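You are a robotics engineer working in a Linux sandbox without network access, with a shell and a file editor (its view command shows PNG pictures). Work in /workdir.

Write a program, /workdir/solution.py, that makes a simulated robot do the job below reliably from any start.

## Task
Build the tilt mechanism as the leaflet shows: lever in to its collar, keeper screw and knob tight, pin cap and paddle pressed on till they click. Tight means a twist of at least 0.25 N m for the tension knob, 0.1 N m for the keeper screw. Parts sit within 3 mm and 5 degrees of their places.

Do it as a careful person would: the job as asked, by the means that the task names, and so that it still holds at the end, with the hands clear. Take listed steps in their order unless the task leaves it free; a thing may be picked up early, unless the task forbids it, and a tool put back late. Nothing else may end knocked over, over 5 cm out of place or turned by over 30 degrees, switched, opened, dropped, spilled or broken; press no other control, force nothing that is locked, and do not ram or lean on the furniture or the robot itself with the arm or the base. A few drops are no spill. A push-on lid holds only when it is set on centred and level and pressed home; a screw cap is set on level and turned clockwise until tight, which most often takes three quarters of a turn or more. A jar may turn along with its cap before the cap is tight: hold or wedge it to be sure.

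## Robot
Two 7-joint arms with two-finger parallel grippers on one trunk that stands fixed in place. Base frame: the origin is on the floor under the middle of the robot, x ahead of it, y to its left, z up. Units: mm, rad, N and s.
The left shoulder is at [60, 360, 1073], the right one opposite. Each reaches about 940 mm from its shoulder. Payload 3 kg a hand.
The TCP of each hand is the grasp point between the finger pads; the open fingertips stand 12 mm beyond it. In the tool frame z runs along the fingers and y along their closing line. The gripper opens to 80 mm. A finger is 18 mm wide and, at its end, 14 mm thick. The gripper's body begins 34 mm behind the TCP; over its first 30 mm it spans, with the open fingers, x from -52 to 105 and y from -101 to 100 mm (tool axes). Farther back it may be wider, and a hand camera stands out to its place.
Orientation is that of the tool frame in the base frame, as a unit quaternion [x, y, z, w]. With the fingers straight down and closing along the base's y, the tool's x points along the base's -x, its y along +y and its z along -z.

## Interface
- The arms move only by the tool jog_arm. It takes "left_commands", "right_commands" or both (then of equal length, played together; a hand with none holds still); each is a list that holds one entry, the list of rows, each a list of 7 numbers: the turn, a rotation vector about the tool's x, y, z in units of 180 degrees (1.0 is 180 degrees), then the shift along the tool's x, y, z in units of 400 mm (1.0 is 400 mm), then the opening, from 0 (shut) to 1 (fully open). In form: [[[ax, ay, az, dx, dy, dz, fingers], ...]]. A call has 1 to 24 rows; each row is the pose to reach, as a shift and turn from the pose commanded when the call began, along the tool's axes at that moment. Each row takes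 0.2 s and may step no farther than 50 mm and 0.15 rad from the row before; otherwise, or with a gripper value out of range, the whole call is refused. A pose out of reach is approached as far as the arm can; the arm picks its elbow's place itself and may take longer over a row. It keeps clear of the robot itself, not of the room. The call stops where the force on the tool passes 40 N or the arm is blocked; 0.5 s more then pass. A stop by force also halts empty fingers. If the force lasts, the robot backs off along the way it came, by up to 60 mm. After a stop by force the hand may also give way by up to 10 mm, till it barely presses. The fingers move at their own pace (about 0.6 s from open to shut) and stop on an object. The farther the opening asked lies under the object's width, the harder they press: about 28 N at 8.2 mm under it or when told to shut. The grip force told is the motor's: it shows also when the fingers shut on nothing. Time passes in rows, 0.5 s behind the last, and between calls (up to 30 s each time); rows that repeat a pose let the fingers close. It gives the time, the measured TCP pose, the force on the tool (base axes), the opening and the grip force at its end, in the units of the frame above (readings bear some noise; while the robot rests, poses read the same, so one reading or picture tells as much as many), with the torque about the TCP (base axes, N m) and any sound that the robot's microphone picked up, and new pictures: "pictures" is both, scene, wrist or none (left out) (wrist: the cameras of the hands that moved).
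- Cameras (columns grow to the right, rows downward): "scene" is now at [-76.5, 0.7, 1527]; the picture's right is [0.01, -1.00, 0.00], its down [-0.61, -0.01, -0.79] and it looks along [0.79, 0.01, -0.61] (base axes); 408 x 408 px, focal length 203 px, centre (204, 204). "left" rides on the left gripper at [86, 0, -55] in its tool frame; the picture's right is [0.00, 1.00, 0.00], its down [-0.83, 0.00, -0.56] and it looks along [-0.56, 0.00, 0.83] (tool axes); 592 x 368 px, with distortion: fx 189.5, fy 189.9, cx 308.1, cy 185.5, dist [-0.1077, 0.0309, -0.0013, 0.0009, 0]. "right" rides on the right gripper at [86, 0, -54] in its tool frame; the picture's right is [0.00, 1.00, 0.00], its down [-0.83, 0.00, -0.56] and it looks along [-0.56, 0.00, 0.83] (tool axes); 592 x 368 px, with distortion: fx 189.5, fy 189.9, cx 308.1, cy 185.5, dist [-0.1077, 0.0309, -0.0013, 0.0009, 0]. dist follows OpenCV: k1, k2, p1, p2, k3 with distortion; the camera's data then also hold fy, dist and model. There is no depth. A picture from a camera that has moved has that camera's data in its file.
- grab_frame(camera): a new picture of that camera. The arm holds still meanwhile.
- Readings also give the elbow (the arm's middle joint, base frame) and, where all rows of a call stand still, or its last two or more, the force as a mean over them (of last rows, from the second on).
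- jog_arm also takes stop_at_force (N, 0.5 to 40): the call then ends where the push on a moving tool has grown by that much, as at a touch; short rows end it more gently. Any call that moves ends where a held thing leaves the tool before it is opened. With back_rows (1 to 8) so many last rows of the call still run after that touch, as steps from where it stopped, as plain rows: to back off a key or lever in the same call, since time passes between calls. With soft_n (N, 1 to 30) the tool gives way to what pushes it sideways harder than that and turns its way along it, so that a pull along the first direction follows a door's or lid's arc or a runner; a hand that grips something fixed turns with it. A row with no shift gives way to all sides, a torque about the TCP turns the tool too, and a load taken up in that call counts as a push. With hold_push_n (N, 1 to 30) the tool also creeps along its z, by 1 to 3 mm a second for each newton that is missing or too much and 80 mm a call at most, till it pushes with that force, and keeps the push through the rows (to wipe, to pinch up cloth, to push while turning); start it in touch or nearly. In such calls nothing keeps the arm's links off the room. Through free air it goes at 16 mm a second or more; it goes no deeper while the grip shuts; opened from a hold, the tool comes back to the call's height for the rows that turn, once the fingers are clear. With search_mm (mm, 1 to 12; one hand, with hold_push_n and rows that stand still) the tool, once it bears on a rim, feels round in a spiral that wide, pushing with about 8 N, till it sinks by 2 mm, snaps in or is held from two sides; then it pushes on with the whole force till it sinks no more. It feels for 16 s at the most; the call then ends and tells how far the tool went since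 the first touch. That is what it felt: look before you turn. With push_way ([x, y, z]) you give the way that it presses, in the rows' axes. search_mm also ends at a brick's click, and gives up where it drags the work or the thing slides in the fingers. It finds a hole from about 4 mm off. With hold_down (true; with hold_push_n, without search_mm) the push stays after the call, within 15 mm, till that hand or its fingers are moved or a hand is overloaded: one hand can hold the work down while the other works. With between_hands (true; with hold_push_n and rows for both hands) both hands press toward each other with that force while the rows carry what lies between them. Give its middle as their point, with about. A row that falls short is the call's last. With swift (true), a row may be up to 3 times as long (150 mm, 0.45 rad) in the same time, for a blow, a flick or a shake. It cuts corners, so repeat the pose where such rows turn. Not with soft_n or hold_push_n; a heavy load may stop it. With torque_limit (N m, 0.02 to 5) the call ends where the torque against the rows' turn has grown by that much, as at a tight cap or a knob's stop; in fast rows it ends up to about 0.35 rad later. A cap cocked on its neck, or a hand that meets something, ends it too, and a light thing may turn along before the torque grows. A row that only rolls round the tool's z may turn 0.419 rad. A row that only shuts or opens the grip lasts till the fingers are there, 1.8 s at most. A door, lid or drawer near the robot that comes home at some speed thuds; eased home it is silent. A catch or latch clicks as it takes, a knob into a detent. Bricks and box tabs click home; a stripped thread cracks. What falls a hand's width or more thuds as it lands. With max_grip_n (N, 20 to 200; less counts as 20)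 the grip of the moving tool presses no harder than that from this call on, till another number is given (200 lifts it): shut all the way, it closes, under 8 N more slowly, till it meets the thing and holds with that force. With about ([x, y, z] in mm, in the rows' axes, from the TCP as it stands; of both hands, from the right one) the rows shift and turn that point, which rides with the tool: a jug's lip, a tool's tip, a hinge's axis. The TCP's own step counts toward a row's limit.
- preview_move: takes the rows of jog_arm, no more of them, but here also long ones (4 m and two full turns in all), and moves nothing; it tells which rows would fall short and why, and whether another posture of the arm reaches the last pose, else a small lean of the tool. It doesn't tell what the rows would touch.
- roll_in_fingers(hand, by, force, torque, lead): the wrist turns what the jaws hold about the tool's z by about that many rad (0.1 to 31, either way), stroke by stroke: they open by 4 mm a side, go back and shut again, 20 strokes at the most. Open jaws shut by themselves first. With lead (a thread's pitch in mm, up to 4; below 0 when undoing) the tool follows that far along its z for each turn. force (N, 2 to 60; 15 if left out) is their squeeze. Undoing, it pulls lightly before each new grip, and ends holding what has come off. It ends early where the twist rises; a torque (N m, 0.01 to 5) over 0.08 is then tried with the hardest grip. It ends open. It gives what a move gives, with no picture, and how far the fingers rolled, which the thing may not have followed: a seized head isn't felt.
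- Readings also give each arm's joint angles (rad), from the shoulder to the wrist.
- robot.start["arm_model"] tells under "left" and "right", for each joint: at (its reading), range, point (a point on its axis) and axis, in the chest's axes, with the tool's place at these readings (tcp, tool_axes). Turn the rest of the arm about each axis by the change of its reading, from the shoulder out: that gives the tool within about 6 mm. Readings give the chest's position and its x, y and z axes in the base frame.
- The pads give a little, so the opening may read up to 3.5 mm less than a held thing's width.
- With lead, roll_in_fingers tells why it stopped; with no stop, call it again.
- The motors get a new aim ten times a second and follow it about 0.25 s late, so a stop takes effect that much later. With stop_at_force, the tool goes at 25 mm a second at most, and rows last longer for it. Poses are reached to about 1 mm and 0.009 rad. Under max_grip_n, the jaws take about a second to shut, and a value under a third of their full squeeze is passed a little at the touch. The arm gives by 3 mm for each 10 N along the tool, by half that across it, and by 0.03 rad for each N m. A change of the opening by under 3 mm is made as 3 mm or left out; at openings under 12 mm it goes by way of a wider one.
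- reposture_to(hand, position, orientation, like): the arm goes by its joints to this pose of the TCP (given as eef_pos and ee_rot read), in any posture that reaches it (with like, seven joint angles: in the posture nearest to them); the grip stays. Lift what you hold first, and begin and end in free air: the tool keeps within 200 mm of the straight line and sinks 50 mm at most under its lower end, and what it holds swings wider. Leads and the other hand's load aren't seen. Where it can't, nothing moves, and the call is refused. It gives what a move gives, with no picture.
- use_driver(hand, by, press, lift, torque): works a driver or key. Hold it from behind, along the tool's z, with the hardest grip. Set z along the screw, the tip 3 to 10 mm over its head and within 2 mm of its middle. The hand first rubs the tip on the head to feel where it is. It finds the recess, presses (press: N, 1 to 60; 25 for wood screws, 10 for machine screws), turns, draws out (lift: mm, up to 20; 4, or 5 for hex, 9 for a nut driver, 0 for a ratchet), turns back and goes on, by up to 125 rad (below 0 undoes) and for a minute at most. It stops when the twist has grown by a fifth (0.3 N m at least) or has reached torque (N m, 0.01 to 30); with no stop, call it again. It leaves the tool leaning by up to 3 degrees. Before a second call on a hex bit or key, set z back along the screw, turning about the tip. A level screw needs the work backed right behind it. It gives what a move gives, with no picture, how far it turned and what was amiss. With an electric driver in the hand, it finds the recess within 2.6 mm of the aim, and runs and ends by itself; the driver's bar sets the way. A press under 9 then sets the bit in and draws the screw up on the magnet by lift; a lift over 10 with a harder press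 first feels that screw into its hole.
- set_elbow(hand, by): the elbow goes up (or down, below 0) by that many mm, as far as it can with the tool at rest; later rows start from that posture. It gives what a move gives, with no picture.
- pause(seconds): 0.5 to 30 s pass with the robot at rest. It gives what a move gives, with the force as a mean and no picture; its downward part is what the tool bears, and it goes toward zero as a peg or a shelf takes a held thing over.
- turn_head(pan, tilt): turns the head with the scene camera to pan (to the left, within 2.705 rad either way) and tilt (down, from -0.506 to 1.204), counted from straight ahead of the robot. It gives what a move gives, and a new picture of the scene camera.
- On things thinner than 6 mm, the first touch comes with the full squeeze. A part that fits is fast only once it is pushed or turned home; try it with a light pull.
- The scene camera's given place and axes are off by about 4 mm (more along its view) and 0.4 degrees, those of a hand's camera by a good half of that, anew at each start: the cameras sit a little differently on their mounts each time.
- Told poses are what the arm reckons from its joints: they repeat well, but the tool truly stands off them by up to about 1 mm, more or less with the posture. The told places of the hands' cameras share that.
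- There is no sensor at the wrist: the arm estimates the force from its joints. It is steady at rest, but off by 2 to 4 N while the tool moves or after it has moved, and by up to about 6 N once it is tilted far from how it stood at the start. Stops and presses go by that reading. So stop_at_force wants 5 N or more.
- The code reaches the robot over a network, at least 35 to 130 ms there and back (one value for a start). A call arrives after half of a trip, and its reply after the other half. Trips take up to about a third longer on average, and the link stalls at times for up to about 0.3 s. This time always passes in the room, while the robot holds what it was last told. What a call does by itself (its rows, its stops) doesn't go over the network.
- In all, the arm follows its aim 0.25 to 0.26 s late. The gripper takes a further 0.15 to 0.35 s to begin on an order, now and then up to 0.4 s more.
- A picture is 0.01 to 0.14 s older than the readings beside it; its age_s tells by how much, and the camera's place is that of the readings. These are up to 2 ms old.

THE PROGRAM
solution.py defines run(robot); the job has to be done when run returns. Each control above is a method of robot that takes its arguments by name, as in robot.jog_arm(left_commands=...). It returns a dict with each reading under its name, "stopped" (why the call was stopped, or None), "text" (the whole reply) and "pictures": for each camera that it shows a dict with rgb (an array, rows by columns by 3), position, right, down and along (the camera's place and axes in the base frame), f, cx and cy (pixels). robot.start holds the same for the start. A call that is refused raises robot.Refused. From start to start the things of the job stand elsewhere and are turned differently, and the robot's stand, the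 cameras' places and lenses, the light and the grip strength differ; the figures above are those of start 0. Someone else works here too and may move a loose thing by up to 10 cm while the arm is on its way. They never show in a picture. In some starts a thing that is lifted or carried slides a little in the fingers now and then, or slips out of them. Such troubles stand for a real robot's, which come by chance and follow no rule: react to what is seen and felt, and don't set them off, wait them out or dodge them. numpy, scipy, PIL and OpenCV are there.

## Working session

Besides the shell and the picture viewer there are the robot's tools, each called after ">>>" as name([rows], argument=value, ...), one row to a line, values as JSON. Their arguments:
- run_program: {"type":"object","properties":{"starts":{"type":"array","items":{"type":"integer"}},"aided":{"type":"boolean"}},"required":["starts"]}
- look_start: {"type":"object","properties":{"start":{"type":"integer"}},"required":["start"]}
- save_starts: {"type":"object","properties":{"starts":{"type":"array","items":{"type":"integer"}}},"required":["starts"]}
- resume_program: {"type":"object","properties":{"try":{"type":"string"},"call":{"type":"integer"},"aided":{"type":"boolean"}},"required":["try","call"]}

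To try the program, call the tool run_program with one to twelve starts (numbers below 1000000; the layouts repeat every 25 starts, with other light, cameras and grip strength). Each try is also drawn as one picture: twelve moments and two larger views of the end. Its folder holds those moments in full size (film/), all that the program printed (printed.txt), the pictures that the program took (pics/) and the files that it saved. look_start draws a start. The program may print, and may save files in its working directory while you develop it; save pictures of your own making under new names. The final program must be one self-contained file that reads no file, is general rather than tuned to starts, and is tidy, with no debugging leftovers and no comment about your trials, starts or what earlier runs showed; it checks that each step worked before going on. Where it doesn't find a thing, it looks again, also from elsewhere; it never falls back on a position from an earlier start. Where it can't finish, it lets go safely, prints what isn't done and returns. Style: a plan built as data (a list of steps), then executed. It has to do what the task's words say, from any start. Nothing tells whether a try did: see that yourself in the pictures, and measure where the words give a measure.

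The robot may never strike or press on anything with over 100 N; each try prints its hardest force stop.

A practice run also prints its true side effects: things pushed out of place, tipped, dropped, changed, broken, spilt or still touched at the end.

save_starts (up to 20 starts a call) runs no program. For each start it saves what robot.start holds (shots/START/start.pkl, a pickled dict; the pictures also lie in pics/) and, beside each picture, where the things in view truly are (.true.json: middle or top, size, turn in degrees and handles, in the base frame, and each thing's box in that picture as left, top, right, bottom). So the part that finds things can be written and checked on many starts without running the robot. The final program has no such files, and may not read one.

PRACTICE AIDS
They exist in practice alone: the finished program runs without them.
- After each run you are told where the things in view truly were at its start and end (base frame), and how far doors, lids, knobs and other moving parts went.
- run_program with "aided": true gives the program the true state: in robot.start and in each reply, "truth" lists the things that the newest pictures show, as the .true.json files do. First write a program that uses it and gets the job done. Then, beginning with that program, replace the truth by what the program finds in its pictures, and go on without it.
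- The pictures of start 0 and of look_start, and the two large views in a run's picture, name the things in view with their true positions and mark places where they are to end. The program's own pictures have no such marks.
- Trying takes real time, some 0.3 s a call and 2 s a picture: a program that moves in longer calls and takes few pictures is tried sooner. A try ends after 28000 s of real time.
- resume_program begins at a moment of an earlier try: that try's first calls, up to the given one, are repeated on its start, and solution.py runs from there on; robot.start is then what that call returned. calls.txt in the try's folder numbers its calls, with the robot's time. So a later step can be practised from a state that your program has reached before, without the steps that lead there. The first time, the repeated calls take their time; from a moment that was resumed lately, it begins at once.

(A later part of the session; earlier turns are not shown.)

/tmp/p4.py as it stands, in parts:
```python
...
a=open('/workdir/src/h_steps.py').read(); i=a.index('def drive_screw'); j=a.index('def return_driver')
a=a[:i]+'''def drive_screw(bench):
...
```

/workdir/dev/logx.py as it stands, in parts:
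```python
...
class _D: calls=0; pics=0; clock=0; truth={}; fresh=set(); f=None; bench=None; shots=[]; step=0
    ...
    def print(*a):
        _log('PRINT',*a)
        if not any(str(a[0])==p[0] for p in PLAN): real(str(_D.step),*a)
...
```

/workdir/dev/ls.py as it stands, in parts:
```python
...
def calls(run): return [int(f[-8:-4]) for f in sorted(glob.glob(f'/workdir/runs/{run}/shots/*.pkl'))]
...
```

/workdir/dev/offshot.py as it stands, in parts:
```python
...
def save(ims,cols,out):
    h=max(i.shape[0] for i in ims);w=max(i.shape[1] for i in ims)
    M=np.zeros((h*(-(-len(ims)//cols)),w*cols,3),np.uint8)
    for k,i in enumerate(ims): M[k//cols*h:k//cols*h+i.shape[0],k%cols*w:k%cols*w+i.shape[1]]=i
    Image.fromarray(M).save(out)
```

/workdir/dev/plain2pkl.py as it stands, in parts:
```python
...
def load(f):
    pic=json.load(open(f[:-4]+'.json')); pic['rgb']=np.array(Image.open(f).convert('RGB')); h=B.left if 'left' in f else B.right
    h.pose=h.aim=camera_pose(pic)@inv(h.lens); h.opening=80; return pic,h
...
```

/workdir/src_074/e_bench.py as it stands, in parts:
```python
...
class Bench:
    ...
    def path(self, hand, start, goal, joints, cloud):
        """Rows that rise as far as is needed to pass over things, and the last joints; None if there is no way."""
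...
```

>>> run_program(starts=[186,187,188,189,190,191,192,193,194,195,196,197])

```text
start 186: the program ran to its end; ended at 1644 s after 684 calls; force stops 0; side effects: none; picture: runs/074_start186/film.png
truly, at the start (base frame, mm): mechanism plate middle [855.0, 19.0, 790.0], turned 176.0 degrees; rubber stop middle [703.0, 32.0, 756.0], turned 122.0 degrees; rocker housing middle [656.0, 186.0, 787.0], turned -102.0 degrees; pivot pin middle [626.0, 321.0, 763.0], turned -180.0 degrees; tension spring middle [818.0, 260.0, 769.0], turned 159.0 degrees; spring sleeve middle [714.0, 437.0, 767.0], turned 169.0 degrees; spring washer middle [755.0, 325.0, 758.0], turned -90.0 degrees; height lever middle [621.0, -190.0, 763.0], turned -180.0 degrees; lever keeper middle [770.0, -401.0, 769.0], turned 139.0 degrees; short gas lift middle [682.0, -240.0, 777.0], turned 1.0 degrees; pin cap middle [793.0, -318.0, 757.0], turned 147.0 degrees; tension knob middle [851.0, 419.0, 770.0], turned -132.0 degrees; height paddle middle [763.0, -249.0, 757.0], turned 98.0 degrees; cross screwdriver middle [835.0, -250.0, 764.0], turned -90.0 degrees; mechanism parts board middle [760.0, 0.0, 757.0], turned -90.0 degrees
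truly, at the end (base frame, mm): mechanism plate middle [706.0, 52.0, 790.0], turned -100.0 degrees; rocker housing middle [721.0, 49.0, 808.0], turned -100.0 degrees; pivot pin middle [712.0, 52.0, 791.0], turned -10.0 degrees; tension spring middle [770.0, 40.0, 794.0], turned 135.0 degrees; spring sleeve middle [771.0, 40.0, 792.0], turned -20.0 degrees; spring washer middle [769.0, 40.0, 816.0], turned -118.0 degrees; height lever middle [649.0, -7.0, 799.0], turned 166.0 degrees; lever keeper middle [641.0, 18.0, 808.0], turned -102.0 degrees; short gas lift middle [686.0, 55.0, 921.0], turned -36.0 degrees; pin cap middle [704.0, 9.0, 791.0], turned -10.0 degrees; tension knob middle [770.0, 40.0, 840.0], turned -113.0 degrees; keeper screw middle [624.0, 21.0, 804.0], turned 163.0 degrees; height paddle middle [626.0, -132.0, 797.0], turned 3.0 degrees
find the parts
bring the plate within reach of both hands
calibrate the hand cameras on the plate
set the rubber stop on its peg
lower the housing between the cheeks
push the pivot pin through
press the pin cap on
set the spring over the stud
set the sleeve over the spring
lay the washer on the spring
screw the tension knob on tight
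push the lever in to its collar
set the keeper over the lever
set the keeper screw in its hole
tighten the keeper screw
put the screwdriver back
press the paddle on
stand the gas lift in the socket
take the hands away
The tilt mechanism is built.

start 187: the program ran to its end; ended at 1619 s after 664 calls; force stops 1, the hardest at 40 N; side effects: none; picture: runs/074_start187/film.png
truly, at the start (base frame, mm): mechanism plate middle [790.0, 90.0, 790.0], turned -90.0 degrees; rubber stop middle [642.0, 159.0, 756.0], turned -94.0 degrees; rocker housing middle [695.0, 250.0, 787.0], turned -90.0 degrees; pivot pin middle [626.0, 371.0, 763.0], turned -180.0 degrees; tension spring middle [863.0, 263.0, 769.0], turned -93.0 degrees; spring sleeve middle [569.0, 282.0, 764.0], turned 70.0 degrees; spring washer middle [755.0, 375.0, 758.0], turned -90.0 degrees; height lever middle [621.0, -140.0, 763.0], turned -180.0 degrees; lever keeper middle [686.0, -331.0, 769.0], turned -91.0 degrees; short gas lift middle [682.0, -190.0, 777.0], turned 0.0 degrees; pin cap middle [824.0, -334.0, 757.0], turned 60.0 degrees; tension knob middle [722.0, 468.0, 770.0], turned 31.0 degrees; keeper screw middle [581.0, -353.0, 744.0], turned -121.0 degrees; height paddle middle [763.0, -199.0, 757.0], turned 94.0 degrees; cross screwdriver middle [835.0, -200.0, 764.0], turned -90.0 degrees
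truly, at the end (base frame, mm): mechanism plate middle [704.0, 106.0, 790.0], turned -101.0 degrees; rocker housing middle [719.0, 103.0, 808.0], turned -101.0 degrees; pivot pin middle [710.0, 106.0, 791.0], turned 169.0 degrees; tension spring middle [769.0, 95.0, 794.0], turned 139.0 degrees; spring sleeve middle [768.0, 95.0, 792.0], turned -29.0 degrees; spring washer middle [767.0, 94.0, 816.0], turned -115.0 degrees; height lever middle [647.0, 47.0, 799.0], turned 166.0 degrees; lever keeper middle [638.0, 71.0, 808.0], turned -102.0 degrees; short gas lift middle [685.0, 110.0, 921.0], turned -18.0 degrees; pin cap middle [702.0, 63.0, 791.0], turned -11.0 degrees; tension knob middle [768.0, 94.0, 840.0], turned -30.0 degrees; keeper screw middle [622.0, 75.0, 804.0], turned 146.0 degrees; height paddle middle [624.0, -78.0, 797.0], turned -4.0 degrees
find the parts
bring the plate within reach of both hands
calibrate the hand cameras on the plate
set the rubber stop on its peg
lower the housing between the cheeks
push the pivot pin through
press the pin cap on
set the spring over the stud
set the sleeve over the spring
lay the washer on the spring
screw the tension knob on tight
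push the lever in to its collar
set the keeper over the lever
set the keeper screw in its hole
tighten the keeper screw
put the screwdriver back
press the paddle on
stand the gas lift in the socket
take the hands away
The tilt mechanism is built.

start 188: the program ran to its end; ended at 1927 s after 847 calls; force stops 0; side effects: none; picture: runs/074_start188/film.png
truly, at the start (base frame, mm): mechanism plate middle [791.0, 23.0, 790.0], turned 5.0 degrees; rubber stop middle [814.0, 234.0, 756.0], turned 87.0 degrees; rocker housing middle [695.0, 200.0, 787.0], turned -90.0 degrees; pivot pin middle [625.0, 321.0, 763.0], turned -180.0 degrees; tension spring middle [868.0, 296.0, 769.0], turned -79.0 degrees; spring sleeve middle [663.0, 459.0, 765.0], turned 72.0 degrees; spring washer middle [755.0, 325.0, 758.0], turned -90.0 degrees; height lever middle [622.0, -190.0, 763.0], turned -180.0 degrees; lever keeper middle [811.0, -399.0, 769.0], turned 127.0 degrees; short gas lift middle [683.0, -240.0, 777.0], turned 0.0 degrees; pin cap middle [781.0, -349.0, 757.0], turned 105.0 degrees; tension knob middle [813.0, 407.0, 770.0], turned 107.0 degrees; keeper screw middle [691.0, -414.0, 753.0], turned -118.0 degrees; height paddle middle [764.0, -249.0, 757.0], turned 95.0 degrees; cross screwdriver middle [836.0, -249.0, 764.0], turned -90.0 degrees; mechanism parts board middle [761.0, 0.0, 757.0], turned -90.0 degrees
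truly, at the end (base frame, mm): mechanism plate middle [704.0, 53.0, 790.0], turned -100.0 degrees; rocker housing middle [719.0, 51.0, 808.0], turned -100.0 degrees; pivot pin middle [710.0, 54.0, 791.0], turned 170.0 degrees; tension spring middle [768.0, 42.0, 794.0], turned -119.0 degrees; spring sleeve middle [769.0, 42.0, 792.0], turned -145.0 degrees; spring washer middle [768.0, 42.0, 816.0], turned -134.0 degrees; height lever middle [647.0, -6.0, 799.0], turned 166.0 degrees; lever keeper middle [639.0, 19.0, 808.0], turned -102.0 degrees; short gas lift middle [684.0, 57.0, 921.0], turned -28.0 degrees; pin cap middle [702.0, 11.0, 791.0], turned -10.0 degrees; tension knob middle [768.0, 42.0, 840.0], turned 32.0 degrees; keeper screw middle [622.0, 22.0, 804.0], turned 140.0 degrees; height paddle middle [625.0, -131.0, 797.0], turned 151.0 degrees
find the parts
bring the plate within reach of both hands
calibrate the hand cameras on the plate
set the rubber stop on its peg
lower the housing between the cheeks
push the pivot pin through
press the pin cap on
set the spring over the stud
set the sleeve over the spring
lay the washer on the spring
screw the tension knob on tight
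push the lever in to its collar
set the keeper over the lever
set the keeper screw in its hole
tighten the keeper screw
  trouble: the right hand did not get through: stopped in row 1 (right hand): the held thing left the tool; the commanded pose is now the measured one
tighten the keeper screw
  trouble: the screwdriver does not sit straight in the left hand
tighten the keeper screw
put the screwdriver back
press the paddle on
stand the gas lift in the socket
  trouble: the gas lift does not go in
stand the gas lift in the socket
take the hands away
The tilt mechanism is built.

start 189: the program ran to its end; ended at 1897 s after 820 calls; force stops 0; side effects: none; picture: runs/074_start189/film.png
truly, at the start (base frame, mm): mechanism plate middle [790.0, 40.0, 790.0], turned -90.0 degrees; rubber stop middle [760.0, 224.0, 756.0], turned -109.0 degrees; rocker housing middle [638.0, 183.0, 787.0], turned 90.0 degrees; pivot pin middle [626.0, 321.0, 763.0], turned -180.0 degrees; tension spring middle [862.0, 287.0, 769.0], turned 7.0 degrees; spring sleeve middle [634.0, 462.0, 765.0], turned 56.0 degrees; spring washer middle [755.0, 325.0, 758.0], turned -90.0 degrees; height lever middle [621.0, -190.0, 763.0], turned -180.0 degrees; lever keeper middle [727.0, -377.0, 769.0], turned -127.0 degrees; short gas lift middle [682.0, -240.0, 777.0], turned 0.0 degrees; pin cap middle [784.0, -340.0, 757.0], turned 12.0 degrees; tension knob middle [711.0, 412.0, 770.0], turned 2.0 degrees; keeper screw middle [683.0, -435.0, 753.0], turned -55.0 degrees; height paddle middle [763.0, -249.0, 757.0], turned 93.0 degrees; cross screwdriver middle [835.0, -250.0, 764.0], turned -90.0 degrees
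truly, at the end (base frame, mm): mechanism plate middle [705.0, 52.0, 790.0], turned -100.0 degrees; rocker housing middle [719.0, 49.0, 808.0], turned -100.0 degrees; pivot pin middle [711.0, 52.0, 791.0], turned 170.0 degrees; tension spring middle [768.0, 41.0, 794.0], turned -33.0 degrees; spring sleeve middle [768.0, 40.0, 792.0], turned -139.0 degrees; spring washer middle [768.0, 40.0, 816.0], turned -42.0 degrees; height lever middle [648.0, -8.0, 799.0], turned 166.0 degrees; lever keeper middle [639.0, 17.0, 808.0], turned -103.0 degrees; short gas lift middle [684.0, 55.0, 921.0], turned -24.0 degrees; pin cap middle [703.0, 9.0, 791.0], turned 170.0 degrees; tension knob middle [769.0, 40.0, 840.0], turned 145.0 degrees; keeper screw middle [623.0, 20.0, 804.0], turned 122.0 degrees; height paddle middle [626.0, -133.0, 797.0], turned 167.0 degrees
find the parts
bring the plate within reach of both hands
calibrate the hand cameras on the plate
set the rubber stop on its peg
lower the housing between the cheeks
  trouble: the left hand did not get through: stopped in row 7 (left hand): the held thing left the tool; the commanded pose is now the measured one
lower the housing between the cheeks
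push the pivot pin through
press the pin cap on
set the spring over the stud
set the sleeve over the spring
lay the washer on the spring
  trouble: the left hand did not get through: stopped in row 8 (left hand): the held thing left the tool; the commanded pose is now the measured one
lay the washer on the spring
screw the tension knob on tight
  trouble: the left hand did not get through: stopped in row 5 (left hand): the held thing left the tool; the commanded pose is now the measured one
screw the tension knob on tight
push the lever in to its collar
set the keeper over the lever
set the keeper screw in its hole
tighten the keeper screw
  trouble: the left hand did not get through: stopped in row 13 (left hand): the held thing left the tool; the commanded pose is now the measured one
tighten the keeper screw
  trouble: the left hand did not get through: stopped in row 15 (left hand): the held thing left the tool; the commanded pose is now the measured one
tighten the keeper screw
  trouble: the left hand did not get through: stopped in row 3 (left hand): the held thing left the tool; the commanded pose is now the measured one
tighten the keeper screw
put the screwdriver back
press the paddle on
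stand the gas lift in the socket
take the hands away
The tilt mechanism is built.

start 190: the program ran to its end; ended at 1936 s after 851 calls; force stops 0; side effects: none; picture: runs/074_start190/film.png
truly, at the start (base frame, mm): mechanism plate middle [793.0, 48.0, 790.0], turned -91.0 degrees; rubber stop middle [813.0, 368.0, 756.0], turned 93.0 degrees; rocker housing middle [838.0, 200.0, 787.0], turned -80.0 degrees; pivot pin middle [633.0, 331.0, 763.0], turned 179.0 degrees; tension spring middle [869.0, 378.0, 769.0], turned -151.0 degrees; spring sleeve middle [659.0, 457.0, 767.0], turned -101.0 degrees; spring washer middle [762.0, 333.0, 758.0], turned -91.0 degrees; height lever middle [620.0, -180.0, 763.0], turned 179.0 degrees; lever keeper middle [756.0, -138.0, 769.0], turned 88.0 degrees; short gas lift middle [680.0, -231.0, 777.0], turned -1.0 degrees; pin cap middle [689.0, -382.0, 757.0], turned -110.0 degrees; tension knob middle [741.0, 410.0, 770.0], turned 55.0 degrees; keeper screw middle [563.0, -258.0, 744.0], turned 164.0 degrees; height paddle middle [761.0, -241.0, 757.0], turned 95.0 degrees; mechanism parts board middle [762.0, 8.0, 757.0], turned -91.0 degrees
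truly, at the end (base frame, mm): mechanism plate middle [708.0, 62.0, 790.0], turned -101.0 degrees; rocker housing middle [722.0, 59.0, 808.0], turned -101.0 degrees; pivot pin middle [713.0, 63.0, 791.0], turned 169.0 degrees; tension spring middle [771.0, 50.0, 794.0], turned 108.0 degrees; spring sleeve middle [771.0, 50.0, 792.0], turned 65.0 degrees; spring washer middle [771.0, 49.0, 816.0], turned -48.0 degrees; height lever middle [649.0, 4.0, 799.0], turned -7.0 degrees; lever keeper middle [642.0, 30.0, 808.0], turned -103.0 degrees; short gas lift middle [687.0, 66.0, 921.0], turned -25.0 degrees; pin cap middle [705.0, 20.0, 791.0], turned -11.0 degrees; tension knob middle [771.0, 49.0, 840.0], turned -58.0 degrees; keeper screw middle [625.0, 33.0, 804.0], turned 53.0 degrees; height paddle middle [625.0, -120.0, 797.0], turned 6.0 degrees
find the parts
bring the plate within reach of both hands
calibrate the hand cameras on the plate
set the rubber stop on its peg
  trouble: the stop is no longer where it was
set the rubber stop on its peg
  trouble: the left hand did not get through: stopped in row 3 (left hand): the held thing left the tool; the commanded pose is now the measured one
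set the rubber stop on its peg
lower the housing between the cheeks
push the pivot pin through
press the pin cap on
set the spring over the stud
set the sleeve over the spring
lay the washer on the spring
  trouble: the left hand did not get through: stopped in row 4 (left hand): the held thing left the tool; the commanded pose is now the measured one
lay the washer on the spring
screw the tension knob on tight
push the lever in to its collar
  trouble: the lever has left the fingers
push the lever in to its collar
set the keeper over the lever
set the keeper screw in its hole
tighten the keeper screw
  trouble: the left hand did not get through: stopped in row 9 (left hand): the held thing left the tool; the commanded pose is now the measured one
tighten the keeper screw
put the screwdriver back
press the paddle on
stand the gas lift in the socket
take the hands away
The tilt mechanism is built.

start 191: the program ran to its end; ended at 2121 s after 929 calls; force stops 0; side effects: none; picture: runs/074_start191/film.png
truly, at the start (base frame, mm): mechanism plate middle [792.0, 48.0, 790.0], turned -91.0 degrees; rubber stop middle [796.0, 278.0, 756.0], turned -77.0 degrees; rocker housing middle [700.0, 210.0, 787.0], turned -91.0 degrees; pivot pin middle [633.0, 333.0, 763.0], turned 179.0 degrees; tension spring middle [863.0, 299.0, 769.0], turned 111.0 degrees; spring sleeve middle [724.0, 438.0, 767.0], turned 91.0 degrees; spring washer middle [763.0, 334.0, 758.0], turned -91.0 degrees; height lever middle [618.0, -178.0, 763.0], turned 179.0 degrees; lever keeper middle [766.0, -125.0, 769.0], turned 106.0 degrees; short gas lift middle [679.0, -229.0, 777.0], turned -1.0 degrees; pin cap middle [708.0, -91.0, 757.0], turned -70.0 degrees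; tension knob middle [852.0, 410.0, 770.0], turned 117.0 degrees; keeper screw middle [572.0, -185.0, 744.0], turned 171.0 degrees; height paddle middle [759.0, -240.0, 757.0], turned 93.0 degrees
truly, at the end (base frame, mm): mechanism plate middle [708.0, 61.0, 790.0], turned -102.0 degrees; rocker housing middle [722.0, 59.0, 808.0], turned -102.0 degrees; pivot pin middle [714.0, 61.0, 791.0], turned -12.0 degrees; tension spring middle [771.0, 49.0, 794.0], turned 39.0 degrees; spring sleeve middle [771.0, 48.0, 792.0], turned -101.0 degrees; spring washer middle [771.0, 48.0, 816.0], turned -117.0 degrees; height lever middle [648.0, 4.0, 799.0], turned 164.0 degrees; lever keeper middle [641.0, 30.0, 808.0], turned -103.0 degrees; short gas lift middle [689.0, 66.0, 921.0], turned -26.0 degrees; pin cap middle [705.0, 18.0, 791.0], turned -12.0 degrees; tension knob middle [772.0, 47.0, 840.0], turned -7.0 degrees; keeper screw middle [625.0, 33.0, 804.0], turned -129.0 degrees; height paddle middle [622.0, -120.0, 797.0], turned 157.0 degrees
find the parts
bring the plate within reach of both hands
calibrate the hand cameras on the plate
set the rubber stop on its peg
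lower the housing between the cheeks
push the pivot pin through
press the pin cap on
set the spring over the stud
set the sleeve over the spring
lay the washer on the spring
screw the tension knob on tight
push the lever in to its collar
set the keeper over the lever
set the keeper screw in its hole
  trouble: the screw does not go in
set the keeper screw in its hole
tighten the keeper screw
  trouble: the left hand did not get through: stopped in row 9 (left hand): the held thing left the tool; the commanded pose is now the measured one
tighten the keeper screw
  trouble: the left hand did not get through: stopped in row 13 (left hand): the held thing left the tool; the commanded pose is now the measured one
tighten the keeper screw
  trouble: the left hand did not get through: stopped in row 21 (left hand): the held thing left the tool; the commanded pose is now the measured one
tighten the keeper screw
put the screwdriver back
press the paddle on
stand the gas lift in the socket
take the hands away
The tilt mechanism is built.

start 192: the program ran to its end; ended at 1718 s after 725 calls; force stops 0; side effects: none; picture: runs/074_start192/film.png
truly, at the start (base frame, mm): mechanism plate middle [711.0, 31.0, 790.0], turned 81.0 degrees; rubber stop middle [680.0, 279.0, 756.0], turned -88.0 degrees; rocker housing middle [700.0, 190.0, 787.0], turned -91.0 degrees; pivot pin middle [633.0, 312.0, 763.0], turned 179.0 degrees; tension spring middle [820.0, 248.0, 769.0], turned 27.0 degrees; spring sleeve middle [601.0, 448.0, 764.0], turned -129.0 degrees; spring washer middle [762.0, 314.0, 758.0], turned -91.0 degrees; height lever middle [619.0, -198.0, 763.0], turned 179.0 degrees; lever keeper middle [658.0, -377.0, 769.0], turned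 -98.0 degrees; short gas lift middle [680.0, -249.0, 777.0], turned 0.0 degrees; pin cap middle [859.0, -126.0, 757.0], turned 99.0 degrees; tension knob middle [732.0, 397.0, 770.0], turned -53.0 degrees; keeper screw middle [575.0, -184.0, 748.0], turned 165.0 degrees; height paddle middle [761.0, -260.0, 757.0], turned 87.0 degrees; mechanism parts board middle [762.0, -11.0, 757.0], turned -91.0 degrees; cross screwdriver middle [833.0, -262.0, 764.0], turned -91.0 degrees
truly, at the end (base frame, mm): mechanism plate middle [707.0, 45.0, 790.0], turned -101.0 degrees; rocker housing middle [722.0, 43.0, 808.0], turned -101.0 degrees; pivot pin middle [713.0, 45.0, 791.0], turned 169.0 degrees; tension spring middle [771.0, 33.0, 794.0], turned 1.0 degrees; spring sleeve middle [772.0, 33.0, 792.0], turned -19.0 degrees; spring washer middle [770.0, 33.0, 816.0], turned -86.0 degrees; height lever middle [649.0, -13.0, 799.0], turned 165.0 degrees; lever keeper middle [641.0, 12.0, 808.0], turned -101.0 degrees; short gas lift middle [688.0, 50.0, 921.0], turned -24.0 degrees; pin cap middle [705.0, 2.0, 791.0], turned -11.0 degrees; tension knob middle [771.0, 33.0, 840.0], turned -116.0 degrees; keeper screw middle [625.0, 15.0, 804.0], turned 144.0 degrees; height paddle middle [625.0, -138.0, 797.0], turned -1.0 degrees
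find the parts
bring the plate within reach of both hands
calibrate the hand cameras on the plate
set the rubber stop on its peg
lower the housing between the cheeks
push the pivot pin through
press the pin cap on
set the spring over the stud
set the sleeve over the spring
lay the washer on the spring
screw the tension knob on tight
push the lever in to its collar
set the keeper over the lever
  trouble: the keeper does not go in
set the keeper over the lever
set the keeper screw in its hole
tighten the keeper screw
put the screwdriver back
press the paddle on
stand the gas lift in the socket
take the hands away
The tilt mechanism is built.

start 193: the program ran to its end; ended at 1502 s after 634 calls; force stops 0; side effects: none; picture: runs/074_start193/film.png
truly, at the start (base frame, mm): mechanism plate middle [790.0, 40.0, 790.0], turned -90.0 degrees; rubber stop middle [798.0, 346.0, 756.0], turned -2.0 degrees; rocker housing middle [714.0, 198.0, 787.0], turned 91.0 degrees; pivot pin middle [626.0, 321.0, 763.0], turned -180.0 degrees; tension spring middle [699.0, 295.0, 769.0], turned 49.0 degrees; spring sleeve middle [570.0, 280.0, 764.0], turned -9.0 degrees; spring washer middle [755.0, 325.0, 758.0], turned -90.0 degrees; height lever middle [621.0, -190.0, 763.0], turned -180.0 degrees; lever keeper middle [811.0, -400.0, 769.0], turned 136.0 degrees; short gas lift middle [682.0, -240.0, 777.0], turned 0.0 degrees; pin cap middle [740.0, -113.0, 757.0], turned -9.0 degrees; tension knob middle [697.0, 467.0, 765.0], turned -50.0 degrees; keeper screw middle [679.0, -419.0, 753.0], turned 118.0 degrees; height paddle middle [763.0, -249.0, 757.0], turned 94.0 degrees; cross screwdriver middle [835.0, -250.0, 764.0], turned -90.0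 degrees; mechanism parts board middle [760.0, 0.0, 757.0], turned -90.0 degrees
truly, at the end (base frame, mm): mechanism plate middle [707.0, 54.0, 790.0], turned -100.0 degrees; rocker housing middle [721.0, 51.0, 808.0], turned -99.0 degrees; pivot pin middle [713.0, 54.0, 791.0], turned 170.0 degrees; tension spring middle [771.0, 43.0, 794.0], turned -5.0 degrees; spring sleeve middle [772.0, 43.0, 792.0], turned 161.0 degrees; spring washer middle [771.0, 42.0, 816.0], turned -115.0 degrees; height lever middle [650.0, -6.0, 799.0], turned 167.0 degrees; lever keeper middle [642.0, 19.0, 808.0], turned -101.0 degrees; short gas lift middle [687.0, 57.0, 921.0], turned -25.0 degrees; pin cap middle [706.0, 10.0, 791.0], turned 170.0 degrees; tension knob middle [771.0, 43.0, 840.0], turned -128.0 degrees; keeper screw middle [625.0, 22.0, 804.0], turned 170.0 degrees; height paddle middle [629.0, -132.0, 797.0], turned 18.0 degrees
find the parts
bring the plate within reach of both hands
calibrate the hand cameras on the plate
set the rubber stop on its peg
lower the housing between the cheeks
push the pivot pin through
press the pin cap on
set the spring over the stud
set the sleeve over the spring
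lay the washer on the spring
screw the tension knob on tight
push the lever in to its collar
set the keeper over the lever
set the keeper screw in its hole
tighten the keeper screw
put the screwdriver back
press the paddle on
stand the gas lift in the socket
take the hands away
The tilt mechanism is built.

start 194: the program ran to its end; ended at 1686 s after 713 calls; force stops 0; side effects: none; picture: runs/074_start194/film.png
truly, at the start (base frame, mm): mechanism plate middle [790.0, 140.0, 790.0], turned -90.0 degrees; rubber stop middle [664.0, 470.0, 756.0], turned -90.0 degrees; rocker housing middle [695.0, 300.0, 787.0], turned -90.0 degrees; pivot pin middle [626.0, 421.0, 763.0], turned -180.0 degrees; tension spring middle [841.0, 361.0, 769.0], turned -8.0 degrees; spring sleeve middle [701.0, 560.0, 765.0], turned 137.0 degrees; spring washer middle [755.0, 425.0, 758.0], turned -90.0 degrees; height lever middle [621.0, -90.0, 763.0], turned -180.0 degrees; lever keeper middle [779.0, -214.0, 769.0], turned 77.0 degrees; short gas lift middle [682.0, -140.0, 777.0], turned 0.0 degrees; pin cap middle [795.0, -282.0, 757.0], turned 83.0 degrees; tension knob middle [784.0, 514.0, 770.0], turned -113.0 degrees; height paddle middle [763.0, -149.0, 757.0], turned 94.0 degrees; cross screwdriver middle [835.0, -150.0, 764.0], turned -90.0 degrees; mechanism parts board middle [760.0, 100.0, 757.0], turned -90.0 degrees
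truly, at the end (base frame, mm): mechanism plate middle [706.0, 154.0, 790.0], turned -100.0 degrees; rocker housing middle [720.0, 152.0, 808.0], turned -100.0 degrees; tension spring middle [769.0, 144.0, 794.0], turned -34.0 degrees; spring sleeve middle [771.0, 144.0, 792.0], turned -55.0 degrees; spring washer middle [769.0, 143.0, 816.0], turned -129.0 degrees; height lever middle [649.0, 95.0, 799.0], turned -6.0 degrees; lever keeper middle [641.0, 120.0, 808.0], turned -101.0 degrees; short gas lift middle [686.0, 158.0, 921.0], turned -4.0 degrees; pin cap middle [704.0, 111.0, 791.0], turned 170.0 degrees; tension knob middle [770.0, 143.0, 840.0], turned -161.0 degrees; keeper screw middle [624.0, 123.0, 804.0], turned 110.0 degrees; height paddle middle [627.0, -30.0, 797.0], turned 29.0 degrees
find the parts
bring the plate within reach of both hands
  trouble: the left hand did not get through: stopped in row 3 (left hand): the held thing left the tool; the commanded pose is now the measured one
bring the plate within reach of both hands
calibrate the hand cameras on the plate
set the rubber stop on its peg
lower the housing between the cheeks
  trouble: the left hand did not get through: stopped in row 3 (left hand): the held thing left the tool; the commanded pose is now the measured one
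lower the housing between the cheeks
push the pivot pin through
press the pin cap on
set the spring over the stud
set the sleeve over the spring
  trouble: the left hand did not get through: stopped in row 5 (left hand): the held thing left the tool; the commanded pose is now the measured one
set the sleeve over the spring
lay the washer on the spring
screw the tension knob on tight
push the lever in to its collar
set the keeper over the lever
set the keeper screw in its hole
tighten the keeper screw
put the screwdriver back
press the paddle on
stand the gas lift in the socket
take the hands away
The tilt mechanism is built.

start 195: the program ran to its end; ended at 1966 s after 830 calls; force stops 0; side effects: none; picture: runs/074_start195/film.png
truly, at the start (base frame, mm): mechanism plate middle [813.0, 128.0, 790.0], turned -96.0 degrees; rubber stop middle [837.0, 477.0, 756.0], turned 70.0 degrees; rocker housing middle [676.0, 305.0, 787.0], turned 106.0 degrees; pivot pin middle [626.0, 421.0, 763.0], turned -180.0 degrees; tension spring middle [838.0, 323.0, 769.0], turned 62.0 degrees; spring sleeve middle [791.0, 535.0, 767.0], turned -158.0 degrees; spring washer middle [755.0, 425.0, 758.0], turned -90.0 degrees; height lever middle [621.0, -90.0, 763.0], turned -180.0 degrees; lever keeper middle [835.0, -302.0, 769.0], turned 50.0 degrees; short gas lift middle [682.0, -140.0, 777.0], turned 0.0 degrees; pin cap middle [778.0, -309.0, 757.0], turned 138.0 degrees; tension knob middle [568.0, 527.0, 765.0], turned 91.0 degrees; keeper screw middle [582.0, -314.0, 748.0], turned 142.0 degrees; height paddle middle [763.0, -149.0, 757.0], turned 96.0 degrees; cross screwdriver middle [835.0, -150.0, 764.0], turned -90.0 degrees
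truly, at the end (base frame, mm): mechanism plate middle [705.0, 155.0, 790.0], turned -100.0 degrees; rocker housing middle [720.0, 152.0, 808.0], turned -100.0 degrees; tension spring middle [769.0, 143.0, 794.0], turned 23.0 degrees; spring sleeve middle [770.0, 142.0, 792.0], turned -3.0 degrees; spring washer middle [769.0, 143.0, 816.0], turned -100.0 degrees; height lever middle [648.0, 95.0, 799.0], turned 166.0 degrees; lever keeper middle [640.0, 120.0, 808.0], turned -102.0 degrees; short gas lift middle [685.0, 158.0, 921.0], turned -2.0 degrees; pin cap middle [704.0, 112.0, 791.0], turned -10.0 degrees; tension knob middle [769.0, 144.0, 840.0], turned 173.0 degrees; keeper screw middle [624.0, 123.0, 804.0], turned 132.0 degrees; height paddle middle [626.0, -30.0, 797.0], turned 37.0 degrees
find the parts
bring the plate within reach of both hands
calibrate the hand cameras on the plate
set the rubber stop on its peg
lower the housing between the cheeks
push the pivot pin through
press the pin cap on
  trouble: the cap is no longer where it was
press the pin cap on
set the spring over the stud
set the sleeve over the spring
lay the washer on the spring
screw the tension knob on tight
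  trouble: the left hand did not get through: stopped in row 4 (left hand): the held thing left the tool; the commanded pose is now the measured one
screw the tension knob on tight
push the lever in to its collar
  trouble: the lever does not go in
push the lever in to its collar
set the keeper over the lever
set the keeper screw in its hole
  trouble: the right hand did not get hold of the screw
set the keeper screw in its hole
tighten the keeper screw
  trouble: the left hand did not get through: stopped in row 14 (left hand): the held thing left the tool; the commanded pose is now the measured one
tighten the keeper screw
put the screwdriver back
press the paddle on
stand the gas lift in the socket
take the hands away
The tilt mechanism is built.

start 196: the program ran to its end; ended at 1656 s after 682 calls; force stops 0; side effects: none; picture: runs/074_start196/film.png
truly, at the start (base frame, mm): mechanism plate middle [790.0, 40.0, 790.0], turned -90.0 degrees; rubber stop middle [668.0, 332.0, 756.0], turned -118.0 degrees; rocker housing middle [868.0, 362.0, 787.0], turned -44.0 degrees; pivot pin middle [626.0, 321.0, 763.0], turned -180.0 degrees; tension spring middle [872.0, 181.0, 769.0], turned -84.0 degrees; spring sleeve middle [616.0, 426.0, 767.0], turned 170.0 degrees; spring washer middle [755.0, 325.0, 758.0], turned -90.0 degrees; height lever middle [621.0, -190.0, 763.0], turned -180.0 degrees; lever keeper middle [838.0, -392.0, 769.0], turned -11.0 degrees; short gas lift middle [682.0, -240.0, 777.0], turned 0.0 degrees; pin cap middle [662.0, -91.0, 757.0], turned -103.0 degrees; tension knob middle [743.0, 466.0, 765.0], turned 4.0 degrees; keeper screw middle [658.0, -411.0, 753.0], turned -35.0 degrees; height paddle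 middle [763.0, -249.0, 757.0], turned 96.0 degrees; cross screwdriver middle [835.0, -250.0, 764.0], turned -90.0 degrees; mechanism parts board middle [760.0, 0.0, 757.0], turned -90.0 degrees
truly, at the end (base frame, mm): mechanism plate middle [706.0, 54.0, 790.0], turned -100.0 degrees; rocker housing middle [720.0, 51.0, 808.0], turned -99.0 degrees; pivot pin middle [712.0, 56.0, 791.0], turned -10.0 degrees; tension spring middle [770.0, 42.0, 794.0], turned -125.0 degrees; spring sleeve middle [770.0, 43.0, 792.0], turned -80.0 degrees; spring washer middle [769.0, 43.0, 816.0], turned -114.0 degrees; height lever middle [649.0, -6.0, 799.0], turned 167.0 degrees; lever keeper middle [641.0, 19.0, 808.0], turned -102.0 degrees; short gas lift middle [686.0, 57.0, 921.0], turned -26.0 degrees; pin cap middle [705.0, 12.0, 791.0], turned -10.0 degrees; tension knob middle [770.0, 44.0, 840.0], turned -38.0 degrees; keeper screw middle [624.0, 22.0, 804.0], turned 139.0 degrees; height paddle middle [628.0, -131.0, 797.0], turned 163.0 degrees
find the parts
bring the plate within reach of both hands
calibrate the hand cameras on the plate
set the rubber stop on its peg
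lower the housing between the cheeks
push the pivot pin through
press the pin cap on
set the spring over the stud
set the sleeve over the spring
lay the washer on the spring
screw the tension knob on tight
push the lever in to its collar
set the keeper over the lever
set the keeper screw in its hole
tighten the keeper screw
put the screwdriver back
press the paddle on
stand the gas lift in the socket
take the hands away
The tilt mechanism is built.

start 197: the program ran to its end; ended at 3052 s after 1275 calls; force stops 0; side effects: none; picture: runs/074_start197/film.png
truly, at the start (base frame, mm): mechanism plate middle [805.0, 116.0, 790.0], turned -89.0 degrees; rubber stop middle [871.0, 257.0, 756.0], turned 136.0 degrees; rocker housing middle [678.0, 281.0, 787.0], turned -92.0 degrees; pivot pin middle [626.0, 371.0, 763.0], turned -180.0 degrees; tension spring middle [798.0, 303.0, 769.0], turned -115.0 degrees; spring sleeve middle [570.0, 477.0, 764.0], turned -20.0 degrees; spring washer middle [755.0, 375.0, 758.0], turned -90.0 degrees; height lever middle [621.0, -140.0, 763.0], turned -180.0 degrees; lever keeper middle [762.0, -264.0, 769.0], turned 104.0 degrees; short gas lift middle [682.0, -190.0, 777.0], turned 0.0 degrees; pin cap middle [767.0, -350.0, 757.0], turned -163.0 degrees; tension knob middle [796.0, 467.0, 770.0], turned 17.0 degrees; keeper screw middle [666.0, -413.0, 744.0], turned -52.0 degrees; height paddle middle [763.0, -199.0, 757.0], turned 95.0 degrees; cross screwdriver middle [835.0, -200.0, 764.0], turned -90.0 degrees
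truly, at the end (base frame, mm): mechanism plate middle [699.0, 98.0, 790.0], turned -101.0 degrees; rocker housing middle [714.0, 95.0, 808.0], turned -101.0 degrees; tension spring middle [764.0, 86.0, 794.0], turned -125.0 degrees; spring sleeve middle [764.0, 86.0, 792.0], turned 119.0 degrees; spring washer middle [762.0, 86.0, 816.0], turned -145.0 degrees; height lever middle [641.0, 38.0, 799.0], turned 165.0 degrees; lever keeper middle [633.0, 64.0, 808.0], turned -100.0 degrees; short gas lift middle [680.0, -480.0, 765.0], turned -121.0 degrees; pin cap middle [697.0, 55.0, 792.0], turned -11.0 degrees; tension knob middle [763.0, 86.0, 840.0], turned -56.0 degrees; keeper screw middle [617.0, 67.0, 810.0], turned -21.0 degrees; height paddle middle [763.0, -199.0, 757.0], turned 83.0 degrees
find the parts
bring the plate within reach of both hands
calibrate the hand cameras on the plate
set the rubber stop on its peg
lower the housing between the cheeks
push the pivot pin through
press the pin cap on
  trouble: the cap is no longer where it was
press the pin cap on
set the spring over the stud
set the sleeve over the spring
lay the washer on the spring
screw the tension knob on tight
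push the lever in to its collar
set the keeper over the lever
set the keeper screw in its hole
  trouble: the screw does not go in
set the keeper screw in its hole
  trouble: the right hand did not get through: stopped in row 2 (right hand): the held thing left the tool; the commanded pose is now the measured one
set the keeper screw in its hole
  trouble: the screw is not to be found
set the keeper screw in its hole
  trouble: the right hand did not get hold of the screw
set the keeper screw in its hole
  trouble: the screw is no longer where it was
set the keeper screw in its hole
  trouble: the screw is no longer where it was
set the keeper screw in its hole
  trouble: the right hand did not get hold of the screw
set the keeper screw in its hole
  trouble: there is no way to take the screw
set the keeper screw in its hole
  trouble: the screw is no longer where it was
Not done: set the keeper screw in its hole; tighten the keeper screw; put the screwdriver back; press the paddle on; stand the gas lift in the socket; take the hands away
```

```bash
cd /workdir; ls runs/074_start197/film runs/074_start186/film | head -40; grep -c . runs/074_start197/calls.txt; cat dev/mont.py | head -20
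```

```text
runs/074_start186/film:
00_0s.png
01_57s.png
02_111s.png
03_161s.png
04_238s.png
05_377s.png
06_527s.png
07_848s.png
08_1013s.png
09_1183s.png
10_1460s.png
11_1644s.png

runs/074_start197/film:
00_0s.png
01_75s.png
02_135s.png
03_268s.png
04_415s.png
05_637s.png
06_965s.png
07_1195s.png
08_1474s.png
09_2016s.png
10_2486s.png
11_3052s.png
1275
import sys,glob
from PIL import Image,ImageDraw
# usage: mont.py out cols scale crop(l,t,r,b or -) files...
out,cols,sc,crop=sys.argv[1],int(sys.argv[2]),float(sys.argv[3]),sys.argv[4]
ims=[]
for f in sys.argv[5:]:
    im=Image.open(f).convert('RGB')
    if crop!='-': im=im.crop(tuple(map(int,crop.split(','))))
    if 'left' in f.split('/')[-1] or 'right' in f.split('/')[-1]: im=im.rotate(180)
    im=im.resize((int(im.width*sc),int(im.height*sc)),Image.BICUBIC)
    ImageDraw.Draw(im).text((3,3),f.split('/')[-1][:-4],fill=(255,255,0))
    ims.append(im)
w=max(i.width for i in ims);h=max(i.height for i in ims)
M=Image.new('RGB',(w*cols,h*((len(ims)+cols-1)//cols)))
for k,i in enumerate(ims): M.paste(i,(k%cols*w,k//cols*h))
M.save(out)
```

View /workdir/runs/074_start197/film.png

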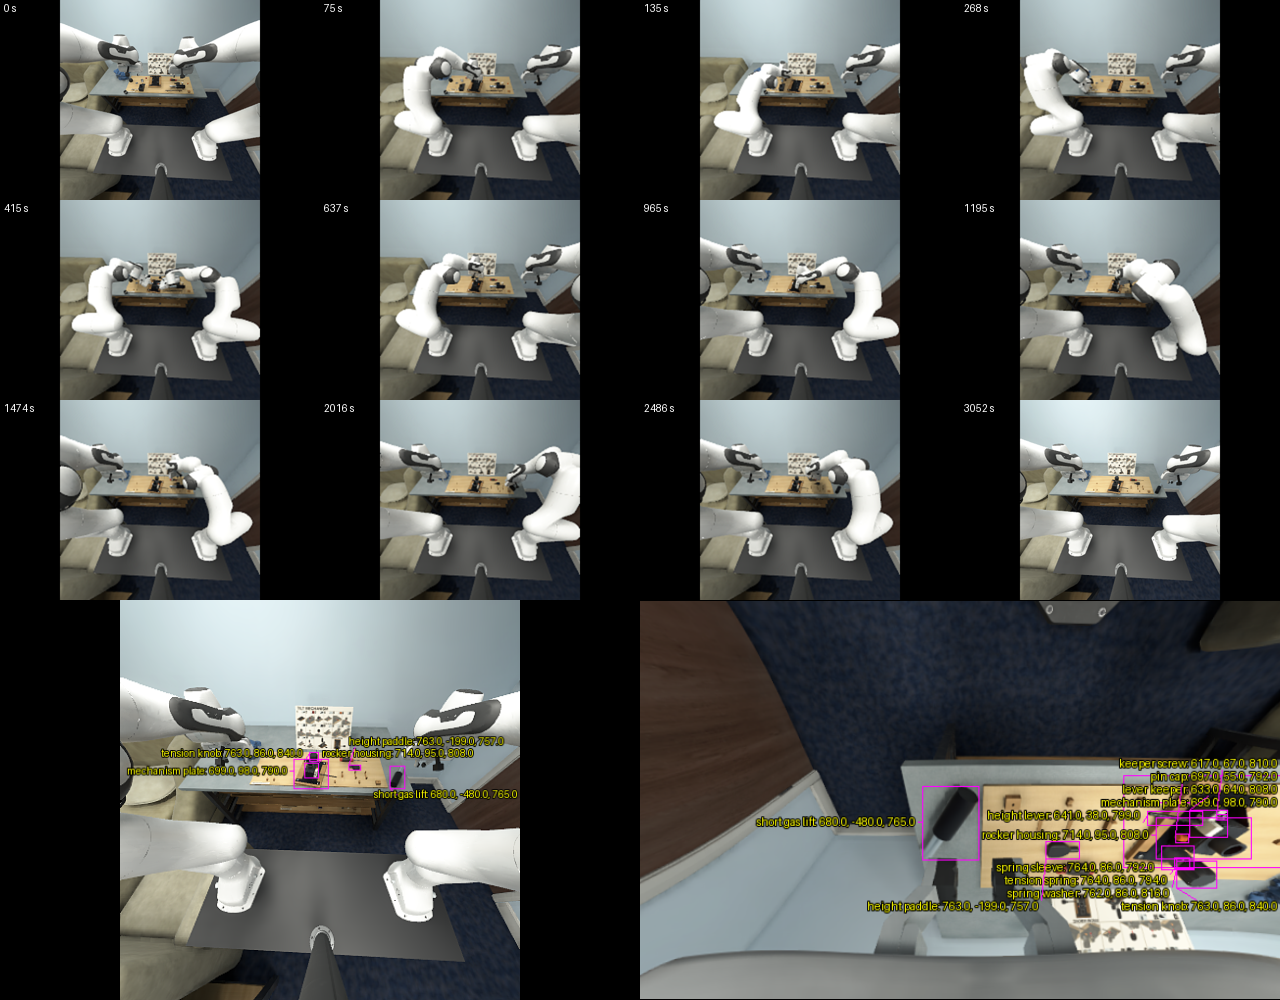

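```bash
cd /workdir; export OMP_NUM_THREADS=1; python3 - <<'E'
import glob,json,os,numpy as np
from PIL import Image,ImageDraw
# where 197 looked, around the loss
c=[l.split() for l in open('runs/074_start197/calls.txt')]
g=[(int(x[0]),float(x[1])) for x in c if x[3]=='grab_frame']
fs=sorted([f for f in glob.glob('runs/074_start197/pics/*.json') if not os.path.basename(f).startswith('000')],key=lambda f:int(os.path.basename(f).split('_')[0]))
for (n,t),f in zip(g,fs):
    if 1020<t<1200:
        p=json.load(open(f)); e,a=np.array(p['position']),np.array(p['along']); print(n,t,os.path.basename(f),e.round(),(e+a*(757-e[2])/a[2]).round())
ims=[]
for s in range(186,197):
    f=sorted(glob.glob(f'runs/074_start{s}/pics/*right.png'),key=lambda f:int(os.path.basename(f).split('_')[0]))[-1]
    im=Image.open(f).convert('RGB').rotate(180).crop((96,60,496,368)); ImageDraw.Draw(im).text((3,3),str(s),fill=(255,255,0)); ims.append(im)
M=Image.new('RGB',(1600,308*3))
for k,i in enumerate(ims): M.paste(i,(k%4*400,k//4*308))
M.save('tmp/a.png')
E
```

```text
431 1028.9 482_right.json [ 651. -454.  849.] [ 710. -475.  757.]
434 1035.4 485_right.json [ 672. -443.  849.] [ 661. -504.  757.]
438 1046.0 489_right.json [ 677. -476.  848.] [ 646. -423.  757.]
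442 1057.6 493_right.json [ 569. -460.  858.] [ 637. -460.  757.]
450 1076.2 502_right.json [582.  65. 928.] [735.  77. 757.]
483 1132.5 536_right.json [594.  -6. 930.] [652.  95. 757.]
486 1141.0 539_right.json [621.  63. 879.] [630.  13. 757.]
490 1153.5 543_right.json [646. 111. 890.] [579.  -5. 757.]
494 1167.6 547_right.json [621.  63. 879.] [630.  13. 757.]
496 1179.2 549_right.json [507.  67. 919.] [618.  68. 757.]
498 1182.5 551_right.json [601. -43. 920.] [620.  66. 757.]
500 1188.7 553_right.json [553. 211. 919.] [638. 140. 757.]
502 1191.4 555_right.json [534. 101. 920.] [638. 139. 757.]
504 1195.5 558_right.json [533. -80. 920.] [637. -41. 757.]
506 1198.7 560_right.json [ 658. -152.  920.] [639. -43. 757.]
```

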